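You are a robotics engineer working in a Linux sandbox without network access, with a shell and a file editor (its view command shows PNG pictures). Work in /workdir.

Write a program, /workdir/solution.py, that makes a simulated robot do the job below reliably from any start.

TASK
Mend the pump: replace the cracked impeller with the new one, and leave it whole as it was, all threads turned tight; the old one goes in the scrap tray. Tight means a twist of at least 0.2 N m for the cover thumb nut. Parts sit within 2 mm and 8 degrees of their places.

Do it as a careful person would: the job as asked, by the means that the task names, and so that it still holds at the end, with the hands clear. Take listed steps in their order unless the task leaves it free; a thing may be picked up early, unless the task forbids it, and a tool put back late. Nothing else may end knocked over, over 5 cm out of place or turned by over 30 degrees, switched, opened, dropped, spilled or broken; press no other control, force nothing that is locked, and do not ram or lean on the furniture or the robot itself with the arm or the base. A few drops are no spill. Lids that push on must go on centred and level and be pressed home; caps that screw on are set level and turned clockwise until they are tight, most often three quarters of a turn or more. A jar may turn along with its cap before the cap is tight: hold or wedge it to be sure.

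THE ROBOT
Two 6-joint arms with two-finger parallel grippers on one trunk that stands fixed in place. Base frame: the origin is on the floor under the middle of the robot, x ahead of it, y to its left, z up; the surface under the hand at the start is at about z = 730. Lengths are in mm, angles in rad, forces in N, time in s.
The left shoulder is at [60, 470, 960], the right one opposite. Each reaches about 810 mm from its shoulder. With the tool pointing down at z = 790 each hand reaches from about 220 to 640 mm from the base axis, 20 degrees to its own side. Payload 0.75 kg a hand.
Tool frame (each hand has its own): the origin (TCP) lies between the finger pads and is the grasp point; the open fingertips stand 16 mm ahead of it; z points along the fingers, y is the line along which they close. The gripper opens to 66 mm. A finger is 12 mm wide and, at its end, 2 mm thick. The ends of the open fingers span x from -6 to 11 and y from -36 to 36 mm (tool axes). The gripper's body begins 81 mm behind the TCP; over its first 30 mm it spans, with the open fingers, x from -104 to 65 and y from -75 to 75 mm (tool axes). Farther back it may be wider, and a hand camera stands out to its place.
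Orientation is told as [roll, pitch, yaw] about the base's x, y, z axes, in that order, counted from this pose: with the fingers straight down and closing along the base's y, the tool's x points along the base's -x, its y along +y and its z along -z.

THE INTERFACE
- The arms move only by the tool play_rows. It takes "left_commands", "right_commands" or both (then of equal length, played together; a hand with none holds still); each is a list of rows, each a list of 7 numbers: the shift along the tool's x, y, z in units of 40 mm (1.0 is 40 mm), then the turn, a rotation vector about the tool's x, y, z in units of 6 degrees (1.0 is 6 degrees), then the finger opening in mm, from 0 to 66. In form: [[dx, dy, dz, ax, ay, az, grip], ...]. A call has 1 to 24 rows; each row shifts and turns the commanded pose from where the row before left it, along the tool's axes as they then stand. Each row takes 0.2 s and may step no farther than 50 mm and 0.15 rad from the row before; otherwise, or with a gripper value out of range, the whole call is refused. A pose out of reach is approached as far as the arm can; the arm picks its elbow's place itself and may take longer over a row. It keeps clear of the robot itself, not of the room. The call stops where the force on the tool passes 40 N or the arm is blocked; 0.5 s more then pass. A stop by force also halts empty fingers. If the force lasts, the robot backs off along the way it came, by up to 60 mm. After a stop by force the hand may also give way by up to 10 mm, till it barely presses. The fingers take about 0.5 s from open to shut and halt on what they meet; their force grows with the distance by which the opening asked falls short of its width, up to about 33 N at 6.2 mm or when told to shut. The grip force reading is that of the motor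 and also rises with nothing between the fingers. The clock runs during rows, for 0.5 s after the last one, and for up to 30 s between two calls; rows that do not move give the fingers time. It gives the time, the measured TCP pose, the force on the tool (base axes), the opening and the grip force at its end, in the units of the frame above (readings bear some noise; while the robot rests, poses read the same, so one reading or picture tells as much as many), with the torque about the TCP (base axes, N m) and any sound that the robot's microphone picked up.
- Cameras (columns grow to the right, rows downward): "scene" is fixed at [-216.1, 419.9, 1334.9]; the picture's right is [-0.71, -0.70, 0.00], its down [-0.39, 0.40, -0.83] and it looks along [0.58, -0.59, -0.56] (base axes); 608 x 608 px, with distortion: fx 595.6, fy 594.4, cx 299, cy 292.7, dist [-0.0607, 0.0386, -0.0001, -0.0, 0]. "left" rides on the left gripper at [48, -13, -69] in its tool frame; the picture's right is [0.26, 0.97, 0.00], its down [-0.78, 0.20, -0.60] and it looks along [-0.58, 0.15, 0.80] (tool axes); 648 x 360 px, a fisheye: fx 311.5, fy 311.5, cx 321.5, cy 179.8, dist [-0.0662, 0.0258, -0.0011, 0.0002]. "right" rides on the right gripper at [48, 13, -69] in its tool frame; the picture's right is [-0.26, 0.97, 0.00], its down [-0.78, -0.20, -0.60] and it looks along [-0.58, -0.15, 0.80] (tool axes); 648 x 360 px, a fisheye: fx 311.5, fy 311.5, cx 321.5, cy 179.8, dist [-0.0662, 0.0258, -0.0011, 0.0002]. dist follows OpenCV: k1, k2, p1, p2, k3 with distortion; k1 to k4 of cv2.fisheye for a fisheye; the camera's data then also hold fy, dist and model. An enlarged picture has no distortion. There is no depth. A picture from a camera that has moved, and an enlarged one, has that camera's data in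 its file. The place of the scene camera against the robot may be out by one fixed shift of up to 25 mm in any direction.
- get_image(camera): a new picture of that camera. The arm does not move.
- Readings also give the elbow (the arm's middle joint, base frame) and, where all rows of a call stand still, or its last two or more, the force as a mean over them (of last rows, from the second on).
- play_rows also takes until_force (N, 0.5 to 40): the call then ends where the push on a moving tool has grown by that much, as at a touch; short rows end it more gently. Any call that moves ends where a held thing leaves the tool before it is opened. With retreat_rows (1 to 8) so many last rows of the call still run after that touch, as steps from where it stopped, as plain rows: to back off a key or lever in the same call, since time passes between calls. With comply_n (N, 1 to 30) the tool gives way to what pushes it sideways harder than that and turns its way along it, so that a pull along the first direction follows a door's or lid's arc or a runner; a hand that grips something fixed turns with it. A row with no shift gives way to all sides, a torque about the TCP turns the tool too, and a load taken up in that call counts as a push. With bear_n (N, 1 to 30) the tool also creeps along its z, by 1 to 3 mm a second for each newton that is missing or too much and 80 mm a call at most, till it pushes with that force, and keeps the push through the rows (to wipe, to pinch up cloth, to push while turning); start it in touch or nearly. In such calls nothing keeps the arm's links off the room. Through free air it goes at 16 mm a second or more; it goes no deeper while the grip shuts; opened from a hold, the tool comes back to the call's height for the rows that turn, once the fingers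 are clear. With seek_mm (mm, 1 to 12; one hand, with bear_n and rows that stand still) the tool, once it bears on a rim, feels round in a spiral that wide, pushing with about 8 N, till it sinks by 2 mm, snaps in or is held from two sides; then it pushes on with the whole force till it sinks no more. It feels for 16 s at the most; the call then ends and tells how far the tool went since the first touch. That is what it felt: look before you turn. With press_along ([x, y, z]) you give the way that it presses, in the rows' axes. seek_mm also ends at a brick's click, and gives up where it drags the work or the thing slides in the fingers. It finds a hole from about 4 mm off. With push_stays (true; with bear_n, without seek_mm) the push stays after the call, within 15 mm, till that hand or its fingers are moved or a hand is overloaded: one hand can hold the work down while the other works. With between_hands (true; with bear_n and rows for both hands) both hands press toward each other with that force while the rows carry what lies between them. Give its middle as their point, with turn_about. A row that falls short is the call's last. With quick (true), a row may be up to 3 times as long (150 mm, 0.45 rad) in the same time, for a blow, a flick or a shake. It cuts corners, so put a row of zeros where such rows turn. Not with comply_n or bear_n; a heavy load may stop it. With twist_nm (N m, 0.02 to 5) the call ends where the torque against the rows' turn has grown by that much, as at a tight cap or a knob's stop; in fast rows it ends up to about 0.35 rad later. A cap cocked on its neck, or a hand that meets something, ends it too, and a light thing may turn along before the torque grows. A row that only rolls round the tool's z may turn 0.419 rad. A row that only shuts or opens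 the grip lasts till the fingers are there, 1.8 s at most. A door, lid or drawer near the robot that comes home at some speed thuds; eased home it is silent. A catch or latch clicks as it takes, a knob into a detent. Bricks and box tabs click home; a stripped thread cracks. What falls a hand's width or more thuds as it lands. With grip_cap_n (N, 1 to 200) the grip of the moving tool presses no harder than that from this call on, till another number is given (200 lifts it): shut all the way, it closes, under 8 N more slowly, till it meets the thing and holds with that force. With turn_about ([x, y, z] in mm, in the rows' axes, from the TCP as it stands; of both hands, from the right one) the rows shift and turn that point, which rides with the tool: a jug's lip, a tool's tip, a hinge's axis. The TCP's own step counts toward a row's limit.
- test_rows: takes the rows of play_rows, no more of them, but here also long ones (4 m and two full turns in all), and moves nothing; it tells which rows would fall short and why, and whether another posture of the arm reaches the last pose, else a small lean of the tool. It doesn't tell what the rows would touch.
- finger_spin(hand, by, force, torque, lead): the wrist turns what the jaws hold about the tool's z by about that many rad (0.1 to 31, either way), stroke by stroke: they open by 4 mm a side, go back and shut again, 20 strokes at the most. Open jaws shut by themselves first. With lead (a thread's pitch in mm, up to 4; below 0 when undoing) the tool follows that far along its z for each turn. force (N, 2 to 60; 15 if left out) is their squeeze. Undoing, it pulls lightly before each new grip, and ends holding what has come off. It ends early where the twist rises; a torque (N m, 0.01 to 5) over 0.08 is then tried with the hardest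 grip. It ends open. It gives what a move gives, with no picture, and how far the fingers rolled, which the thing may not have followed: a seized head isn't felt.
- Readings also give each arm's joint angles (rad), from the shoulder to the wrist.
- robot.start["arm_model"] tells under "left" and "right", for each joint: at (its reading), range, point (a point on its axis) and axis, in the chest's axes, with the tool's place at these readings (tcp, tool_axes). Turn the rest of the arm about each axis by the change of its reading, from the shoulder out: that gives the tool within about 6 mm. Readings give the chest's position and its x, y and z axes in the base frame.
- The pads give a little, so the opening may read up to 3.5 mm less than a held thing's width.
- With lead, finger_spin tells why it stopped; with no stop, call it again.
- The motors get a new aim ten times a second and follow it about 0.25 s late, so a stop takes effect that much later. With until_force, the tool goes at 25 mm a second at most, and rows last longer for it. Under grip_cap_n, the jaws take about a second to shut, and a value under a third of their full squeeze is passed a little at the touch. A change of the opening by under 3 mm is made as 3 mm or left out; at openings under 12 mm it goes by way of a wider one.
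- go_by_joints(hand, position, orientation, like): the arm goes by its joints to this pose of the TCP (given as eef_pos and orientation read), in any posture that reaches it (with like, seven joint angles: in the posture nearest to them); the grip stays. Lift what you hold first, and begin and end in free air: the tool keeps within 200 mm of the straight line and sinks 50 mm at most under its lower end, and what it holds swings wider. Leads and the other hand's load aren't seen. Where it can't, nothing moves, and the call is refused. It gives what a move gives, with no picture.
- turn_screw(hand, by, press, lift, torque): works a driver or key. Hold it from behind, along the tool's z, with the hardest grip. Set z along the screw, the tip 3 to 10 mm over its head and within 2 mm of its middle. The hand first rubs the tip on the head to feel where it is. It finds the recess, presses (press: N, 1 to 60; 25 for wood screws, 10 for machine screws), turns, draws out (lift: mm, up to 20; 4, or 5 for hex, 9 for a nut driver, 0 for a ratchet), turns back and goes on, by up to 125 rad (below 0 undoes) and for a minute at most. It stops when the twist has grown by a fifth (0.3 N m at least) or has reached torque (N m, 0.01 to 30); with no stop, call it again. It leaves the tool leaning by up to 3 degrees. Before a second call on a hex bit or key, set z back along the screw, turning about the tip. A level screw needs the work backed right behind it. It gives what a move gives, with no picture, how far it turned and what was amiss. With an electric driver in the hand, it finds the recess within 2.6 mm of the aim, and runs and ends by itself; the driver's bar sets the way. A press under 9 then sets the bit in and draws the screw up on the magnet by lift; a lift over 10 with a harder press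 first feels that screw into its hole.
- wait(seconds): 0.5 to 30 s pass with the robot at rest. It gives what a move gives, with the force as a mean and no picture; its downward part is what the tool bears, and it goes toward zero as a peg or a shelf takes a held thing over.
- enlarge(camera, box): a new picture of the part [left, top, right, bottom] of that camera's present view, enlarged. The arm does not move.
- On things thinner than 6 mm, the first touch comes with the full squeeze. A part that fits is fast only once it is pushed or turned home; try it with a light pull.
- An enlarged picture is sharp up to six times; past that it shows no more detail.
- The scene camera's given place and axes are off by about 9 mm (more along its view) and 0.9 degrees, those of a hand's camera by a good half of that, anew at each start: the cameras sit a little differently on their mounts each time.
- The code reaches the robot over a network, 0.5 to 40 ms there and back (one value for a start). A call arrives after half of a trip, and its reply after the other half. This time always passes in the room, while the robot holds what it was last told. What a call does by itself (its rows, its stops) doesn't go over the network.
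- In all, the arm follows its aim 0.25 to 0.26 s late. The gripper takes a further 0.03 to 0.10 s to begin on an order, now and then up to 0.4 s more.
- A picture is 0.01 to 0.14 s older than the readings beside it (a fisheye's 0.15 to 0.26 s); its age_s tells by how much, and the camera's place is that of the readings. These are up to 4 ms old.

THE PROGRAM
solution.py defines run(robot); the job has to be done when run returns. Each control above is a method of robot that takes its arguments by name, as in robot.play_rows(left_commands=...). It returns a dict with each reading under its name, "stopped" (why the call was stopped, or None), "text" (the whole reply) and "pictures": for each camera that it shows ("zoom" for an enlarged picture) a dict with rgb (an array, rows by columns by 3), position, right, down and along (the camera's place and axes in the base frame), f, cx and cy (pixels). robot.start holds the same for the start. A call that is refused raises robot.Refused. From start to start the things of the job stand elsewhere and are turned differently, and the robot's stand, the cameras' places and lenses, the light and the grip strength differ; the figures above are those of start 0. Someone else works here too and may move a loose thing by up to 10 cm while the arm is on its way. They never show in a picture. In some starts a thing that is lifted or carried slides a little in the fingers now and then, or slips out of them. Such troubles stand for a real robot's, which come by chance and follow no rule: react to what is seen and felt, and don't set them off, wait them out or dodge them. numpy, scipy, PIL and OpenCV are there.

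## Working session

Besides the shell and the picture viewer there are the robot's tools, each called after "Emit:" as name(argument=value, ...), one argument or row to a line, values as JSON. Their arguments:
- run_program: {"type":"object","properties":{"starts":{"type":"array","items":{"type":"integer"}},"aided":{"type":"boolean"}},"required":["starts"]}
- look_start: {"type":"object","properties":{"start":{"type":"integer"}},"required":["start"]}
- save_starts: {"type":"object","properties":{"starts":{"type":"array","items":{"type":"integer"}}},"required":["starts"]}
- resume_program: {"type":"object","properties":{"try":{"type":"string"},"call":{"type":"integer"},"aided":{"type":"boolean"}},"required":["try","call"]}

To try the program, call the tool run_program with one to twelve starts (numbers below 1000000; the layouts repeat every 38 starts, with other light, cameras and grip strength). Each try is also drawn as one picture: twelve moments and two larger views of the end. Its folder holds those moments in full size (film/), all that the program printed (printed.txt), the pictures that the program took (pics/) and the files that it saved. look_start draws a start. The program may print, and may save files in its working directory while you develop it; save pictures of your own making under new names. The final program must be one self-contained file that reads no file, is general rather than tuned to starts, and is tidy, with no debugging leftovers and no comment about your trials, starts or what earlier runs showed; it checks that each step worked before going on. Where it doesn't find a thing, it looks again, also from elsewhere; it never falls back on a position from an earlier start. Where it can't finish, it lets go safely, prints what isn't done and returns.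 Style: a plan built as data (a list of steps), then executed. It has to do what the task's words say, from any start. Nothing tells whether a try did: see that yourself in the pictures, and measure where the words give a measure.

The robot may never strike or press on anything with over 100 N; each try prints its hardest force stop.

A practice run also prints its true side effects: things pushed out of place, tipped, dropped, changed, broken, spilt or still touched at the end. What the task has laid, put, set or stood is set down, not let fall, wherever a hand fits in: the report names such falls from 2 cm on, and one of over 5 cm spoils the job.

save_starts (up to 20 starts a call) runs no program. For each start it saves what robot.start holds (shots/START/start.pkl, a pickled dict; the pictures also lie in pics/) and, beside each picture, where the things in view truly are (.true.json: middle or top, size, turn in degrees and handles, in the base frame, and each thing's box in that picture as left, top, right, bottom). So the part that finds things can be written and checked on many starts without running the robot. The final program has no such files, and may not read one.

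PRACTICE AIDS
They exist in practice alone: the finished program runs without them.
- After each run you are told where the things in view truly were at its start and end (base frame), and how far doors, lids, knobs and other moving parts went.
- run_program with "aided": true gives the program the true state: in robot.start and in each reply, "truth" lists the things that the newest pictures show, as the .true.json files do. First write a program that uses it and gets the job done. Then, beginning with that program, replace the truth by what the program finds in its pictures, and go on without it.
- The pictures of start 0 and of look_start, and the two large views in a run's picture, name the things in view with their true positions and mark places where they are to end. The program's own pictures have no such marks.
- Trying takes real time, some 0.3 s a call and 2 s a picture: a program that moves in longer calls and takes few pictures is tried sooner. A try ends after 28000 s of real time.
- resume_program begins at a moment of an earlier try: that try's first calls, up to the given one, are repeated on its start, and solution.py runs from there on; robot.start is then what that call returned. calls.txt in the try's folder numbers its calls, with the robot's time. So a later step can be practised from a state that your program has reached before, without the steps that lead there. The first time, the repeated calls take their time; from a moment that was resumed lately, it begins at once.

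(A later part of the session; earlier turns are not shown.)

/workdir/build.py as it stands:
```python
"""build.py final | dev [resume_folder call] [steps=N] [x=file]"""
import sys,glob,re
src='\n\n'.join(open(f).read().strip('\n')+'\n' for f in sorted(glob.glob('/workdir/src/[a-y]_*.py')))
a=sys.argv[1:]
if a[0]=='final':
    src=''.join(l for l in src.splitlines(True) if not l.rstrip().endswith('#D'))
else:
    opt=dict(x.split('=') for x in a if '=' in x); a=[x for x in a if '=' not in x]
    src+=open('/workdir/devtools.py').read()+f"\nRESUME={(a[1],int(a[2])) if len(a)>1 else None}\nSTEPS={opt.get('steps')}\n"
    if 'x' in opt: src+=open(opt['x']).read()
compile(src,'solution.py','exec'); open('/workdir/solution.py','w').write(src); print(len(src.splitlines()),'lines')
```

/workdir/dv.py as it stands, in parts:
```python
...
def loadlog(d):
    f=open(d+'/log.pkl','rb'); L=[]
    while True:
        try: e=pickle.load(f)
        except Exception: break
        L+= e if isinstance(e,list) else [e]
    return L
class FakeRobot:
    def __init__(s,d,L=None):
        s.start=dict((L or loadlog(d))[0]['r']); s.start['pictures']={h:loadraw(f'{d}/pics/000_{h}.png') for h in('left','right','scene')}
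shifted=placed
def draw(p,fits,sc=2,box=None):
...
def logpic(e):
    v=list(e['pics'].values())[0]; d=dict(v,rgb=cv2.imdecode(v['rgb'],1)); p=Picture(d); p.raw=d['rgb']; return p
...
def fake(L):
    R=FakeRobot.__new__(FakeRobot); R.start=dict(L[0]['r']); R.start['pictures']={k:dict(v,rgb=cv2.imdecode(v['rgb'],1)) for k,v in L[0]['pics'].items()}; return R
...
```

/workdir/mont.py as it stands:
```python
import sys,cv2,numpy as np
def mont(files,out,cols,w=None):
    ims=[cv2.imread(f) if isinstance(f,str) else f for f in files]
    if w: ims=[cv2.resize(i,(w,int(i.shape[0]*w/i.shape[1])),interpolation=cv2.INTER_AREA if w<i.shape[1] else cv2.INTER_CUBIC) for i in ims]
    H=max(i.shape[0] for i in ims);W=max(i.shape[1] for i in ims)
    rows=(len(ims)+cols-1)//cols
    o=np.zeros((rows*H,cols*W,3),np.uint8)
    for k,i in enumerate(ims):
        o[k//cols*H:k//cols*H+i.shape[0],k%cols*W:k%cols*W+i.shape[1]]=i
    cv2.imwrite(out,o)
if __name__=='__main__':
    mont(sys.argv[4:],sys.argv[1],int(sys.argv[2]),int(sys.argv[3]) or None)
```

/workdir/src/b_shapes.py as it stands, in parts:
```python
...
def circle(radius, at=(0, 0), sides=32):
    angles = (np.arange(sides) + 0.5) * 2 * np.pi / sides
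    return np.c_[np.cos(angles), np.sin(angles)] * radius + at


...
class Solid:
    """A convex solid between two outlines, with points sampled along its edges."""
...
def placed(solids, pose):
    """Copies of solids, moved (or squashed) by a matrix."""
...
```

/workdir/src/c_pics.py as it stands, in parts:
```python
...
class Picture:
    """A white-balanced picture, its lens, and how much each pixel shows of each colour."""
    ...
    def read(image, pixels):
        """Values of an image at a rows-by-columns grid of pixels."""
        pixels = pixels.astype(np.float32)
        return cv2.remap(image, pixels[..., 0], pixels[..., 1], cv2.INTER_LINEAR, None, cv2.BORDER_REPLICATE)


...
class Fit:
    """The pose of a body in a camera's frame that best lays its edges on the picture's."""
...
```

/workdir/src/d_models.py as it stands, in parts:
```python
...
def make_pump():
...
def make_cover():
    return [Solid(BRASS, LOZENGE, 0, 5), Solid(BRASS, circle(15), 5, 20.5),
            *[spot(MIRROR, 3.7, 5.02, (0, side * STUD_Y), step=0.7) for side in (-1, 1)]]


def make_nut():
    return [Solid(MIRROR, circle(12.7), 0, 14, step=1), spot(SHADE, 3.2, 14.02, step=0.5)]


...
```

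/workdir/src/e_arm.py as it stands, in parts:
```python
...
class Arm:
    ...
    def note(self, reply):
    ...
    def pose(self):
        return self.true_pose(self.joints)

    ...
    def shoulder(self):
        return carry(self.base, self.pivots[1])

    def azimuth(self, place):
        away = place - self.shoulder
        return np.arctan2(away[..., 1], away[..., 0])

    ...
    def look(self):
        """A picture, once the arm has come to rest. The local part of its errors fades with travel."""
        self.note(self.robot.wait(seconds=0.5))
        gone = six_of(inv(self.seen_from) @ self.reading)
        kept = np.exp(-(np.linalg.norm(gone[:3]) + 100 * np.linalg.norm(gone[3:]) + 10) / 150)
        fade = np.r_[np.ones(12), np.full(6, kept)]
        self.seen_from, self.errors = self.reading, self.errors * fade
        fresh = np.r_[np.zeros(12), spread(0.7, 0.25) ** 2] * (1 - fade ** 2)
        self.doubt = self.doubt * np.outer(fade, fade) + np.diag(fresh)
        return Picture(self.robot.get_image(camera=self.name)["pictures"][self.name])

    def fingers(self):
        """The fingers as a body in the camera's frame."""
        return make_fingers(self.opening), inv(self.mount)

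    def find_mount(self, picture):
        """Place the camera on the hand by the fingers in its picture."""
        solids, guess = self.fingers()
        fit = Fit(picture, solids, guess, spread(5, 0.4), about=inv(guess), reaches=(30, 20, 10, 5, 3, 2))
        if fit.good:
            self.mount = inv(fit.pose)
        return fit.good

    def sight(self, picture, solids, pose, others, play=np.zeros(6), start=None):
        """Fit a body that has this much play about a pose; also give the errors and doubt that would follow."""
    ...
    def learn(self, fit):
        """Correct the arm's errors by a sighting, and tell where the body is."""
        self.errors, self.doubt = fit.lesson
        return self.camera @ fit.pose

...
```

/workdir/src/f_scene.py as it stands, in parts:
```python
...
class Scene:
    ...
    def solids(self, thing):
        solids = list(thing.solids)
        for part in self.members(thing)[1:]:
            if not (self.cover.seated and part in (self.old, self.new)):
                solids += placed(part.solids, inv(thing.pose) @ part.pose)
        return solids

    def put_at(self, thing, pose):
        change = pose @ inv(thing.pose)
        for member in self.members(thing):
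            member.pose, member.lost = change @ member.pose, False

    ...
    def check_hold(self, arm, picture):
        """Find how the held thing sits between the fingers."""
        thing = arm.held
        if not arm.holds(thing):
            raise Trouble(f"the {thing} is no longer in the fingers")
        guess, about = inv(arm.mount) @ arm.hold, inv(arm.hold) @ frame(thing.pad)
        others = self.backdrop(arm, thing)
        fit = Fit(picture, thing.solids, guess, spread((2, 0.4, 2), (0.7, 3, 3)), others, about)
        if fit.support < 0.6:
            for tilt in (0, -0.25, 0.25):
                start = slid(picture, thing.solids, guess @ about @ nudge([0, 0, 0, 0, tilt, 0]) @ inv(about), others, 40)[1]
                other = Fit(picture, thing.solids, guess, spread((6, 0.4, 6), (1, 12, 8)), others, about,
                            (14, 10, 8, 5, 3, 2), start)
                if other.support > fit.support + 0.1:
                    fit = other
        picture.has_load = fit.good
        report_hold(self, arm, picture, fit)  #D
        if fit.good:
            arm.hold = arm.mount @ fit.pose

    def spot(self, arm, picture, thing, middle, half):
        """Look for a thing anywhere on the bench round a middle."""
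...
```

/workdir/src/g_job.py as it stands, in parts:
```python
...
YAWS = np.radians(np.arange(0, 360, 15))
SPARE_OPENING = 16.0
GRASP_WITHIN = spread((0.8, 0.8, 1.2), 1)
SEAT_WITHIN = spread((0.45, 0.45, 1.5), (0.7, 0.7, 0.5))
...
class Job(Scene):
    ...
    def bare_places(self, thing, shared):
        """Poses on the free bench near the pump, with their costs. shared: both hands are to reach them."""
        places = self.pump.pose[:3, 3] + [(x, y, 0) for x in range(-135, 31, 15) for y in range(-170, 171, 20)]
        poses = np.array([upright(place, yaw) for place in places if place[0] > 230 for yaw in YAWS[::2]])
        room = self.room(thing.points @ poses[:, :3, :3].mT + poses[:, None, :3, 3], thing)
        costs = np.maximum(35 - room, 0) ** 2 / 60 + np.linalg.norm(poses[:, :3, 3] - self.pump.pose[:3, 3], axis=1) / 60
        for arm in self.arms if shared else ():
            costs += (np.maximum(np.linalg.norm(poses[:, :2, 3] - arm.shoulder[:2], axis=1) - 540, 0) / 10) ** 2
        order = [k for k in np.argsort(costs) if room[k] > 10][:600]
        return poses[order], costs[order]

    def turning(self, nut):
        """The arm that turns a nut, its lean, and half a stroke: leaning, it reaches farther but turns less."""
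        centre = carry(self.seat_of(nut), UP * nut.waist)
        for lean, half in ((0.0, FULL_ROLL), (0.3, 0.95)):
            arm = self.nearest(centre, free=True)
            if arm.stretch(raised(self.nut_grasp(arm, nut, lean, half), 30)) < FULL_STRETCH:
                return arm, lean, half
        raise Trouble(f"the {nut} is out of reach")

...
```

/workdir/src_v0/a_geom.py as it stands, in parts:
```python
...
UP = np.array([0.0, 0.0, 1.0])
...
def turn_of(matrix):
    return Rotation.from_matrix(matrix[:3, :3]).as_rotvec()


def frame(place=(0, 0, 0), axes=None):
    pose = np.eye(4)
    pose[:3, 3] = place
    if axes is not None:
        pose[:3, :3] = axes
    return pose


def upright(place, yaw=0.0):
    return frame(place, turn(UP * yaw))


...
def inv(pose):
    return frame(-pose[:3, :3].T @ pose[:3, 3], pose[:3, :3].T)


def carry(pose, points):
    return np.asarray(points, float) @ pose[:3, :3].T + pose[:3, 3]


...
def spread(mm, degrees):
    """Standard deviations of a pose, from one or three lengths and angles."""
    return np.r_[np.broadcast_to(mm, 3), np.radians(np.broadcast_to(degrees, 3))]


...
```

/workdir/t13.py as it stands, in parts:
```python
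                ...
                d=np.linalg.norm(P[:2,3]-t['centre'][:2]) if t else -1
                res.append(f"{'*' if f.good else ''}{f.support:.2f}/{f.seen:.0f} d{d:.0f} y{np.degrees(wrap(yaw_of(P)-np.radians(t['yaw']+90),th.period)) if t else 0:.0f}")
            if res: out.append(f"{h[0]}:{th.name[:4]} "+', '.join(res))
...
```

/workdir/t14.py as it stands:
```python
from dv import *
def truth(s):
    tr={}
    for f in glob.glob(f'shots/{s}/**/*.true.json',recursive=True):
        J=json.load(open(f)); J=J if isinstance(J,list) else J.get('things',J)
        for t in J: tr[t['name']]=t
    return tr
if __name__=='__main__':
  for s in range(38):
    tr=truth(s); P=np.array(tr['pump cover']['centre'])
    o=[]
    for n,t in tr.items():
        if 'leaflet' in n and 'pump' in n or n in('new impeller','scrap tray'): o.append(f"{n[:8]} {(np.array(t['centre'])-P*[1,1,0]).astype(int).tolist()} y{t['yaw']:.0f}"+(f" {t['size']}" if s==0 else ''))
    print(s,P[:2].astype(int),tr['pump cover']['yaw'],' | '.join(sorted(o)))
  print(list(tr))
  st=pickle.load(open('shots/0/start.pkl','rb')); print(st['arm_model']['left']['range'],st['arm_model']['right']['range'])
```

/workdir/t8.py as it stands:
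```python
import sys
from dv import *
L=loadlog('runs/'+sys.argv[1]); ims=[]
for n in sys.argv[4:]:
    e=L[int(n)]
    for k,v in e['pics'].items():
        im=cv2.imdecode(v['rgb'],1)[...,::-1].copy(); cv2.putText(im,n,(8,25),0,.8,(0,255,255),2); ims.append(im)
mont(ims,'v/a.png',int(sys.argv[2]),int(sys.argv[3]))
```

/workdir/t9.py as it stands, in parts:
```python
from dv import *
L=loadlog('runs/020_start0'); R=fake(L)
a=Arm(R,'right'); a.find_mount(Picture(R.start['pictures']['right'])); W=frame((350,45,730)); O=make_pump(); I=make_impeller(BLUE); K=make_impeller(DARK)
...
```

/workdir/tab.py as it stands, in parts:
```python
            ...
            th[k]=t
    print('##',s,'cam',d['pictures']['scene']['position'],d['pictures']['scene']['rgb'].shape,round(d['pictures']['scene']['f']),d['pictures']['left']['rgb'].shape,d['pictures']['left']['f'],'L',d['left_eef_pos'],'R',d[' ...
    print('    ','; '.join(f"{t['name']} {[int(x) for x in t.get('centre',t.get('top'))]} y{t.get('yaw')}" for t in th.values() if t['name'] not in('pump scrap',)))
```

```bash
cd /workdir; python - <<'E'
def sub(f,a,b):
    s=open(f).read(); assert s.count(a)==1,(f,a,s.count(a)); open(f,'w').write(s.replace(a,b))
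f='src/g_job.py'
s=open(f).read()
a=s.index("        places = self.pump.pose[:3, 3] + ["); b=s.index("    def turning")
s=s[:a]+'''        places = [(x, y, 0) for x in range(-140, 90, 15) for y in range(-240, 220, 15)]
        poses = np.array([upright(place, yaw) for place in places for yaw in YAWS[::2]])
        points = thing.points @ poses[:, :3, :3].mT + poses[:, None, :3, 3]
        inside = np.all((points[..., :2] > FREE_BENCH[0]) & (points[..., :2] < FREE_BENCH[1]), (1, 2))
        room = self.room(carry(self.pump.pose, points), thing)
        costs = np.maximum(30 - room, 0) ** 2 / 60 + np.linalg.norm(poses[:, :3, 3], axis=1) / 80
        poses = self.pump.pose @ poses
        for arm in self.arms if shared else ():
            costs += (np.maximum(np.linalg.norm(poses[:, :2, 3] - arm.shoulder[:2], axis=1) - 540, 0) / 10) ** 2
        return poses[inside & (room > 10)], costs[inside & (room > 10)]

'''+s[b:]
s=s.replace("SPARE_OPENING = 16.0\n","FREE_BENCH = (-160, -280), (100, 220)   # corners of the room round the pump, in its frame\nSPARE_OPENING = 16.0\n")
open(f,'w').write(s)
E
python sim.py q
```

```text
0 [350.  45.] left 0 t=545 smax=590 gap=(10.0, 'cracked impeller') cpu=3 [0.0, 0.0] choices 14 inf []
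1 [450.  -5.] left 0 t=539 smax=590 gap=(9.0, 'cracked impeller') cpu=3 [0.0, 0.0] choices 14 inf []
2 [400.  -5.] left 0 t=541 smax=590 gap=(9.0, 'cracked impeller') cpu=3 [0.0, 0.0] choices 14 inf []
3 [450.  -5.] left 0 t=540 smax=590 gap=(8.9, 'cracked impeller') cpu=3 [0.0, 0.0] choices 14 inf []
4 [450.  -5.] left 0 t=537 smax=590 gap=(9.0, 'cracked impeller') cpu=3 [0.0, 0.0] choices 14 inf []
5 [450.  -5.] left 0 t=538 smax=590 gap=(9.0, 'cracked impeller') cpu=3 [0.0, 0.0] choices 14 inf []
6 [450.  95.] left 0 t=564 smax=590 gap=(10.0, 'cracked impeller') cpu=3 [0.0, 0.0] choices 17 inf ['new impeller']
7 [ 450. -105.] left 0 t=547 smax=590 gap=(8.6, 'cracked impeller') cpu=3 [0.0, 0.0] choices 17 inf ['cracked impeller']
8 [500.  95.] left 0 t=803 smax=590 gap=(9.3, 'cracked impeller') cpu=5 [0.0, 0.3] choices 17 inf ['new impeller']
9 [450.  -5.] left 0 t=537 smax=590 gap=(9.0, 'cracked impeller') cpu=3 [0.0, 0.0] choices 14 inf []
10 [350.  45.] left 0 t=547 smax=590 gap=(10.0, 'cracked impeller') cpu=3 [0.0, 0.0] choices 14 inf []
11 [400.  45.] left 0 t=543 smax=590 gap=(8.6, 'cracked impeller') cpu=3 [0.0, 0.0] choices 14 inf []
12 [350. 145.] left 0 t=531 smax=590 gap=(10.0, 'cracked impeller') cpu=3 [0.0, 0.0] choices 14 inf []
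13 [350.  45.] left 0 t=545 smax=590 gap=(10.0, 'cracked impeller') cpu=3 [0.0, 0.0] choices 14 inf []
14 [400.  95.] left 0 t=523 smax=590 gap=(10.0, 'cracked impeller') cpu=3 [0.0, 0.0] choices 14 inf []
15 [400.  45.] left 0 t=537 smax=590 gap=(10.0, 'cracked impeller') cpu=3 [0.0, 0.0] choices 14 inf []
16 [450.  95.] left 0 t=559 smax=590 gap=(10.0, 'cracked impeller') cpu=4 [0.0, 0.0] choices 17 inf ['new impeller']
17 [450. -55.] left 0 t=791 smax=590 gap=(10.0, 'cracked impeller') cpu=5 [0.3, 0.0] choices 17 inf ['cracked impeller']
18 [450.  -5.] left 0 t=537 smax=590 gap=(9.0, 'cracked impeller') cpu=3 [0.0, 0.0] choices 14 inf []
19 [350.  45.] left 0 t=552 smax=590 gap=(10.0, 'cracked impeller') cpu=3 [0.0, 0.0] choices 14 inf []
20 [500.  95.] left 0 t=764 smax=590 gap=(9.2, 'cracked impeller') cpu=4 [0.0, 0.3] choices 14 inf []
21 [400.  95.] left 0 t=531 smax=590 gap=(10.0, 'cracked impeller') cpu=3 [0.0, 0.0] choices 14 inf []
22 [450.  95.] left 0 t=556 smax=590 gap=(9.2, 'cracked impeller') cpu=3 [0.0, 0.0] choices 17 inf ['cracked impeller']
23 [350.  95.] left 0 t=532 smax=590 gap=(10.0, 'cracked impeller') cpu=3 [0.0, 0.0] choices 14 inf []
24 [400. -55.] left 0 t=527 smax=590 gap=(8.3, 'cracked impeller') cpu=3 [0.0, 0.0] choices 14 inf []
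25 [350.  45.] left 0 t=541 smax=590 gap=(10.0, 'cracked impeller') cpu=3 [0.0, 0.0] choices 14 inf []
26 [400.  45.] left 0 t=534 smax=590 gap=(10.0, 'cracked impeller') cpu=3 [0.0, 0.0] choices 14 inf []
27 [450.  95.] left 0 t=526 smax=590 gap=(10.0, 'cracked impeller') cpu=2 [0.0, 0.0] choices 14 inf []
28 [400.  95.] left 0 t=556 smax=590 gap=(10.0, 'cracked impeller') cpu=3 [0.0, 0.0] choices 17 inf ['new impeller']
29 [450. 145.] left 0 t=563 smax=590 gap=(10.0, 'cracked impeller') cpu=3 [0.0, 0.0] choices 17 inf ['new impeller']
30 [350.  45.] left 0 t=544 smax=590 gap=(10.0, 'cracked impeller') cpu=3 [0.0, 0.0] choices 14 inf []
31 [400. 145.] left 0 t=527 smax=590 gap=(10.0, 'cracked impeller') cpu=3 [0.0, 0.0] choices 14 inf []
32 [400.  -5.] left 0 t=541 smax=590 gap=(8.9, 'cracked impeller') cpu=3 [0.0, 0.0] choices 14 inf []
33 [350.  45.] left 0 t=546 smax=590 gap=(10.0, 'cracked impeller') cpu=3 [0.0, 0.0] choices 14 inf []
34 [450.  -5.] left 0 t=541 smax=590 gap=(9.0, 'cracked impeller') cpu=3 [0.0, 0.0] choices 14 inf []
35 [350.  95.] left 0 t=533 smax=590 gap=(10.0, 'cracked impeller') cpu=3 [0.0, 0.0] choices 14 inf []
36 [350.  45.] left 0 t=546 smax=590 gap=(10.0, 'cracked impeller') cpu=3 [0.0, 0.0] choices 14 inf []
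37 [400.  -5.] left 0 t=532 smax=590 gap=(9.0, 'cracked impeller') cpu=3 [0.0, 0.0] choices 14 inf []
```

```bash
cd /workdir; cat > t16.py <<'E'
from dv import *
L=loadlog('runs/020_start0'); R=fake(L); job=Job(R); job.put_at(job.pump,upright((350,45,730)))
for a in job.arms: a.find_mount(Picture(R.start['pictures'][a.name]))
ims=[]
a=job.arms[0]
for n,th in((223,job.cover),(225,job.cover),(227,job.cover),(250,job.nuts[0]),(256,job.nuts[0]),(325,job.nuts[0]),(330,job.nuts[0]),(337,job.nuts[0])):
    e=L[n]; k=n
    while 'left_eef_pos' not in L[k]['r']: k-=1
    a.note(L[k]['r']); p=logpic(e); th.seated=False
    hold=th.hold(a.azimuth(np.array([350,45,800.])),0)
    guess,about=inv(a.mount)@hold,inv(hold)@frame(th.pad)
    f=Fit(p,th.solids,guess,spread((2,.4,2),(.7,3,3 if th.period else .01)),[a.fingers()],about)
    H=a.mount@f.pose; print(n,th,f'{f.support:.2f}/{f.seen:.0f}',carry(H,UP*th.waist),turn_of(H@inv(hold))*57.3,np.sqrt(np.diag(f.doubt))/spread(1,1))
    ims.append(draw(p,[f],2,(180,0,520,240)))
mont(ims,'v/a.png',3,680)
E
python t16.py
```

```text
223 cover 0.85/173 [ 3.37  0.09 11.23] [ 0.06 -0.6   0.65] [0.31 0.14 0.19 0.39 0.6  0.35]
225 cover 0.82/178 [ 3.26  0.05 11.14] [-0.1   0.48  0.35] [0.27 0.14 0.19 0.38 0.56 0.34]
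227 cover 0.80/179 [ 3.25  0.07 11.11] [-0.05  0.52  0.36] [0.27 0.14 0.19 0.39 0.55 0.34]
250 left thumb nut 0.75/166 [ 0.19 -0.12  9.26] [-0.04  0.43 -0.  ] [0.35 0.14 0.51 0.61 1.33 0.01]
256 left thumb nut 0.74/165 [ 0.79 -0.32  8.39] [-0.19  0.97 -0.  ] [0.3  0.13 0.45 0.61 1.04 0.01]
325 left thumb nut 0.80/168 [-1.44 -0.03  7.78] [-0.02  0.14 -0.  ] [0.3  0.12 0.43 0.57 1.04 0.01]
330 left thumb nut 0.25/165 [-1.08 -0.05 10.95] [-0.    0.14 -0.  ] [0.36 0.17 0.73 0.67 2.28 0.01]
337 left thumb nut 0.22/162 [-1.02 -0.14 11.43] [-0.04  0.34  0.  ] [0.36 0.19 0.7  0.67 2.13 0.01]
```

View /workdir/v/a.png

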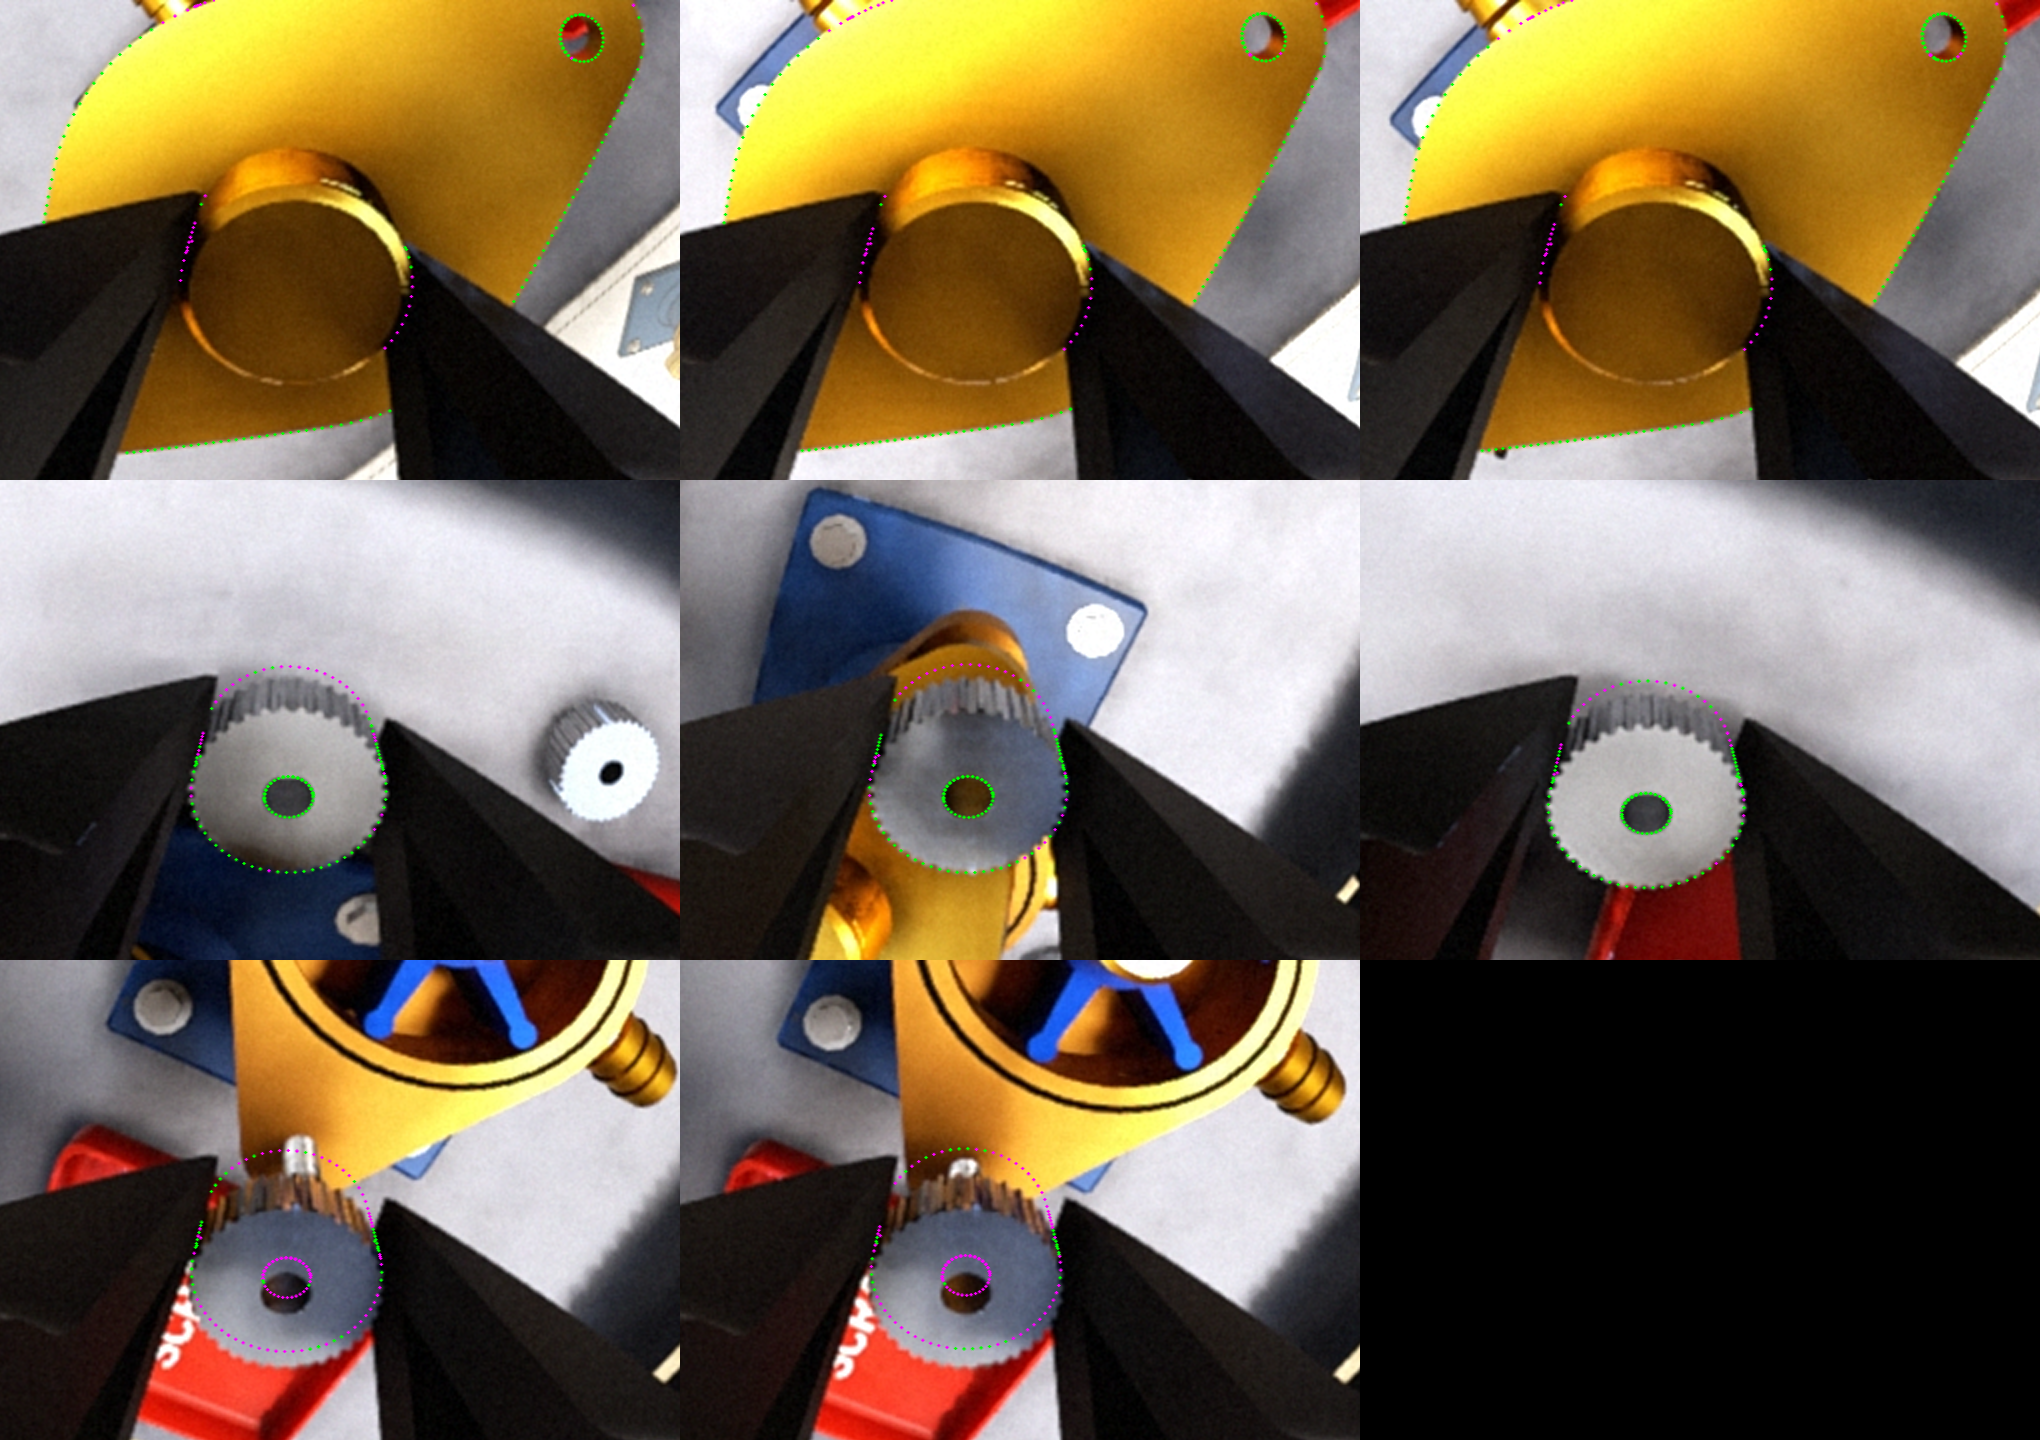

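```bash
cd /workdir; python - <<'E'
from dv import *
L=loadlog('runs/020_start0')
print([ (e['n'],list(e['pics'])) for e in L if e['name']=='enlarge'])
E
python t8.py 020_start0 3 640 240 251 257 316 326 338 311 392 235
```

```text
[(105, ['zoom']), (127, ['zoom']), (130, ['zoom']), (133, ['zoom']), (136, ['zoom']), (149, ['zoom']), (158, ['zoom']), (162, ['zoom']), (165, ['zoom']), (168, ['zoom']), (171, ['zoom']), (174, ['zoom']), (177, ['zoom']), (180, ['zoom']), (188, ['zoom']), (200, ['zoom']), (219, ['zoom']), (240, ['zoom']), (251, ['zoom']), (257, ['zoom']), (316, ['zoom']), (326, ['zoom']), (338, ['zoom'])]
```

View /workdir/v/a.png

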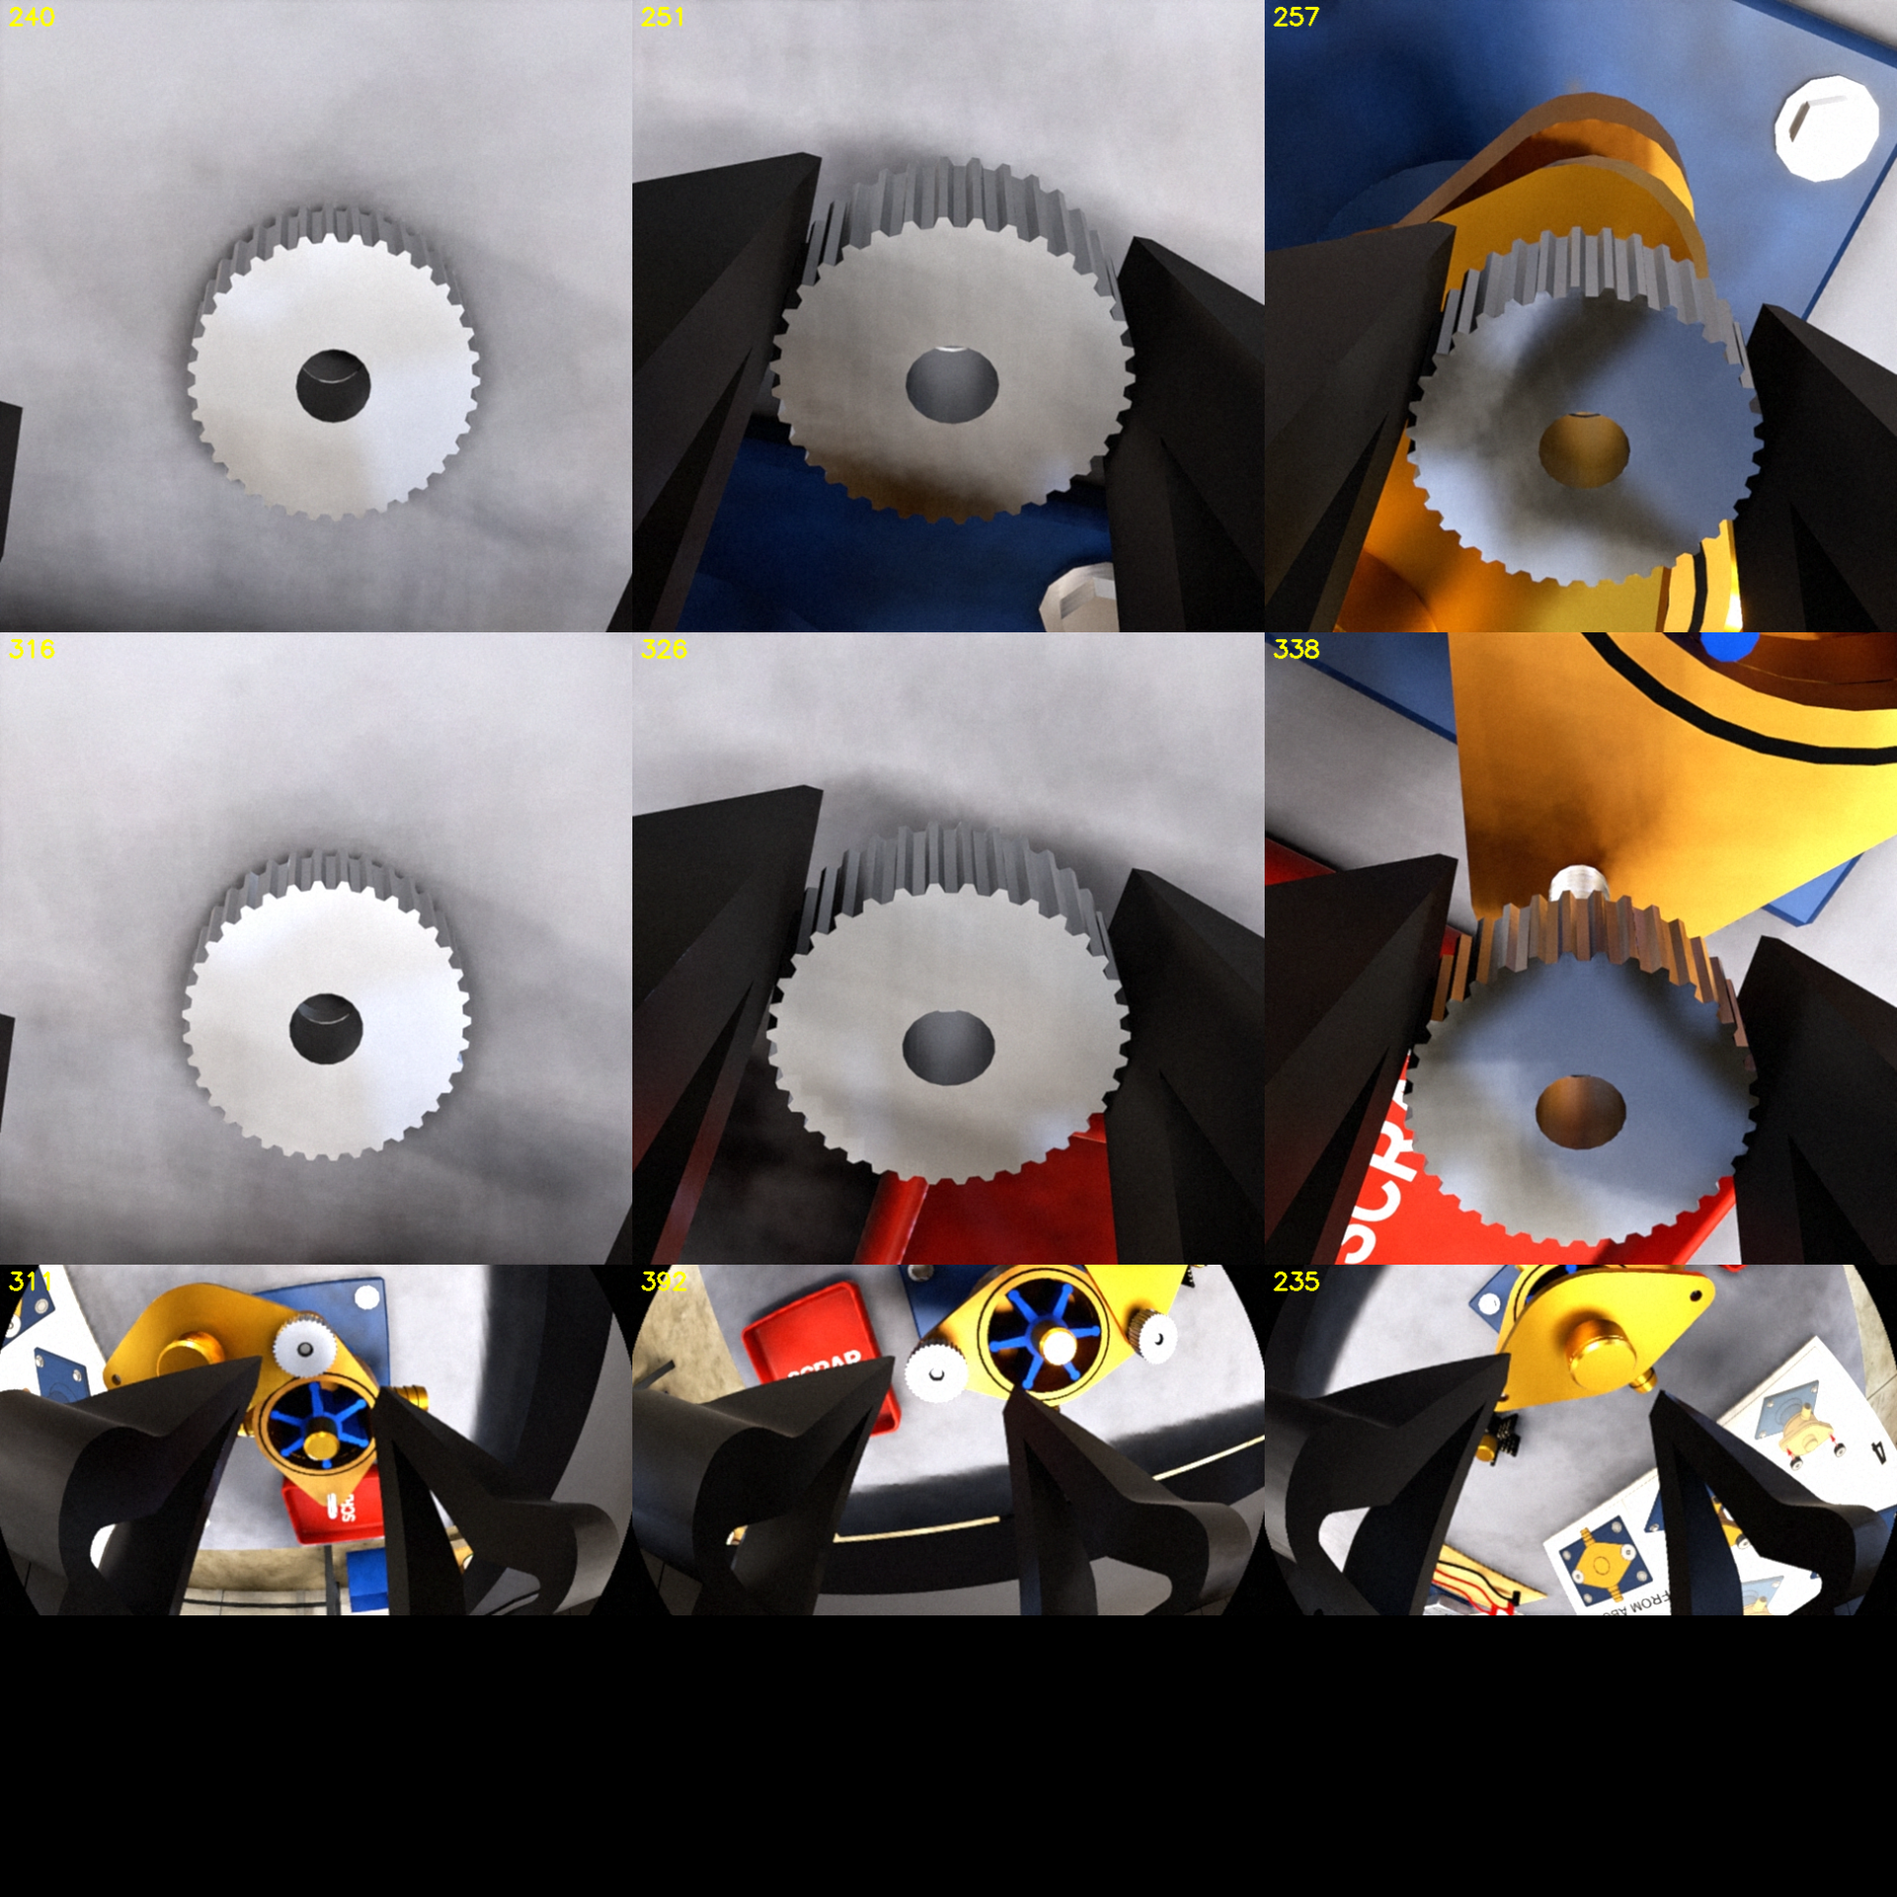

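```bash
cd /workdir; cat > t17.py <<'E'
from dv import *
def nutm(R,h,r=3.2): return [Solid(MIRROR,circle(R),h,14,step=1),spot(SHADE,r,14.02,step=.5)]
# nuts on the pump: depth of the nut against depth from the pump's fit
for run,W,lo,hi in(('020_start0',(350,45),0,100),):
    L=loadlog('runs/'+run); R=fake(L); job=Job(R); job.put_at(job.pump,upright((*W,730)))
    for a in job.arms: a.find_mount(Picture(R.start['pictures'][a.name]))
    a=job.arms[0]
    for n,e in enumerate(L[:hi]):
        if e['name']!='get_image' or e['kw']['camera']!='left': continue
        k=n
        while 'left_eef_pos' not in L[k]['r']: k-=1
        a.note(L[k]['r']); p=logpic(e)
        M=make_pump()+placed(make_cover(),frame((0,0,80)))
        f=a.sight(p,job.solids(job.pump),job.pump.pose,[a.fingers()]); 
        if f.support<.6: continue
        a.learn(f)
        for nut in job.nuts:
            out=[]
            for Rr,h in((12.7,4),(13,4),(13.3,4),(13,3),(13,5)):
                g=Fit(p,nutm(Rr,h),f.pose@frame(nut.seat.place),spread((3,3,4),(.2,.2,.01)),[a.fingers(),(M,f.pose)])
                out.append(f"{g.support:.2f}/{g.seen:.0f} {(inv(f.pose@frame(nut.seat.place))@g.pose)[:3,3].round(1)}")
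            if g.seen>40 and g.support>.5: print(n,nut,*out)
for n in(251,257,326,338,250,256,325,330,337):
    e=L[n]; k=n
    while 'left_eef_pos' not in L[k]['r']: k-=1
    a.note(L[k]['r']); p=logpic(e); th=job.nuts[0]; hold=frame((0 if n<300 else -2,0,0))@th.hold(0,0)
    z=inv(p.pose)@logpic(L[n-1]).pose if e['name']=='enlarge' else np.eye(4); out=[]
    for Rr,h in((12.7,4),(13,4),(13.3,4),(13,3),(13,5)):
        f=Fit(p,nutm(Rr,h),z@inv(a.mount)@hold,spread((2,.4,2),(.7,3,.01)),[(a.fingers()[0],z@a.fingers()[1])],inv(hold)@frame(th.pad),(30,20,14,10,8,5,3,2) if e['name']=='enlarge' else(14,10,8,5,3,2))
        H=a.mount@inv(z)@f.pose; out.append(f'{f.support:.2f}/{f.seen:.0f} {carry(H,UP*7.5).round(1)} {turn_of(H@inv(hold))[1]*57.3:.1f}|')
    print(n,*out)
E
python t17.py
```

```text
3 left thumb nut 0.95/134 [-0.9  0.1  2.2] 0.93/134 [ 0.1  0.1 -0.1] 0.92/134 [ 1.1 -0.  -2.4] 0.89/135 [ 0.2  0.  -0.3] 0.96/134 [-0.   0.1  0.1]
3 right thumb nut 0.86/87 [ 0.  -0.   0.1] 0.85/87 [ 0.1 -0.1 -0.1] 0.80/88 [ 0.1 -0.2 -0.2] 0.76/87 [ 0. -0.  0.] 0.85/86 [-0.1  0.1  0.1]
5 left thumb nut 0.89/155 [0.1 1.4 3.4] 0.88/157 [0.1 0.4 0.9] 0.89/159 [-0.  -0.5 -1.5] 0.89/158 [0.  0.3 0.5] 0.88/157 [0.1 0.6 1.3]
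5 right thumb nut 0.82/109 [0.2 0.6 1.2] 0.84/110 [ 0.2 -0.5  0.3] 0.82/110 [ 0.2 -1.4 -0.5] 0.81/110 [ 0.2 -1.3 -0. ] 0.80/109 [ 0.1 -0.   0.5]
7 left thumb nut 0.73/155 [ 0.4 -0.   1. ] 0.76/157 [-0.   0.1  0.1] 0.75/159 [-0.7  0.3 -1.3] 0.73/157 [-0.2  0.2 -0.3] 0.78/157 [0.1 0.  0.4]
7 right thumb nut 0.86/150 [0.4 0.4 0.7] 0.85/151 [-0.2 -0.9 -0.7] 0.82/151 [-0.8 -2.1 -1.9] 0.85/151 [-0.7 -2.1 -1.7] 0.79/150 [0.3 0.2 0.4]
55 right thumb nut 0.80/156 [-0.  -0.2 -0.4] 0.80/158 [-0.1 -0.7 -1.6] 0.80/160 [-0.2 -1.1 -2.7] 0.79/158 [-0.1 -0.9 -2.1] 0.80/157 [-0.1 -0.5 -1.2]
57 right thumb nut 0.73/156 [ 0.6 -0.6  1.5] 0.75/158 [-0.2 -0.3 -0.4] 0.75/160 [-1.   0.1 -2.1] 0.74/159 [-0.5 -0.2 -0.9] 0.74/157 [-0.  -0.4 -0. ]
251 0.47/161 [ 0.8 -0.3  7.9] -1.1| 0.35/163 [-0.5  0.2 10.2] 0.4| 0.26/159 [-1.1  0.2 11. ] 0.9| 0.39/164 [-0.5  0.2 10.2] 0.3| 0.37/163 [-0.5  0.2 10.2] 0.4|
257 0.48/161 [ 0.6 -0.3  8.1] -0.5| 0.42/162 [-0.3  0.   9.7] -0.4| 0.33/158 [-1.2  0.2 11.2] -0.9| 0.46/164 [-0.8  0.2 10.3] -0.7| 0.47/164 [-0.8  0.2 10.3] -0.8|
326 0.50/162 [-1.1 -0.1  6.9] -2.1| 0.42/163 [-2.1  0.2  8.7] -1.6| 0.38/158 [-3.1  0.4 10.2] -1.7| 0.37/166 [-2.2  0.3  8.8] -2.2| 0.40/163 [-2.1  0.2  8.7] -1.5|
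338 0.43/162 [-1.3 -0.1  7.2] -1.9| 0.39/162 [-2.3  0.1  8.8] -1.9| 0.34/158 [-2.9  0.1  9.6] -0.3| 0.28/164 [-2.4  0.2  8.4] -1.8| 0.36/161 [-2.3  0.1  8.8] -1.8|
250 0.86/165 [ 0.2 -0.1  9.2] 0.4| 0.80/164 [-0.4  0.  10.1] 0.3| 0.74/161 [-1.   0.1 11. ] 0.3| 0.77/165 [-0.8  0.2 10.6] -0.5| 0.80/162 [-0.  -0.1  9.7] 0.6|
256 0.82/165 [ 0.4 -0.2  8.9] 0.4| 0.78/163 [-0.1 -0.1  9.7] 0.2| 0.76/160 [-0.7  0.  10.8] -0.0| 0.76/166 [-0.3  0.  10. ] 0.3| 0.82/161 [ 0.1 -0.1  9.6] 0.6|
325 0.84/165 [-1.7  0.   8.2] 0.0| 0.77/164 [-2.2  0.2  8.9] -0.5| 0.73/159 [-2.9  0.3 10. ] -0.3| 0.73/165 [-2.2  0.1  8.9] -0.4| 0.82/163 [-2.2  0.1  8.9] -0.3|
330 0.87/165 [-2.1  0.1  8.7] -0.5| 0.90/162 [-2.7  0.2  9.7] -0.5| 0.82/159 [-3.   0.3 10.3] 0.1| 0.87/163 [-3.   0.2 10.1] -1.1| 0.87/162 [-2.6  0.2  9.7] -0.3|
337 0.86/165 [-2.3  0.1  8.9] -0.8| 0.87/164 [-2.9  0.2  9.9] -0.6| 0.81/156 [-3.1  0.3 10.4] -0.0| 0.83/163 [-3.   0.2 10. ] -0.9| 0.87/162 [-2.7  0.2  9.7] -0.2|
```

```bash
cd /workdir; python - <<'E'
def sub(f,a,b):
    s=open(f).read(); assert s.count(a)==1,(f,a,s.count(a)); open(f,'w').write(s.replace(a,b))
sub('src/d_models.py',"Solid(MIRROR, circle(12.7), 0, 14, step=1), spot","Solid(MIRROR, circle(13), 4.7, 14, step=1), Solid(MIRROR, circle(6, sides=8), 0, 4.7, sure=0),\n            spot")
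sub('src/f_scene.py',"spread((2, 0.4, 2), (0.7, 3, 3)), others, about)","spread((2, 0.4, 2), (0.7, 3, 3)), others, about, (12, 8, 5, 3, 2))")
E
python build.py dev steps=1
```

```text
1480 lines
```

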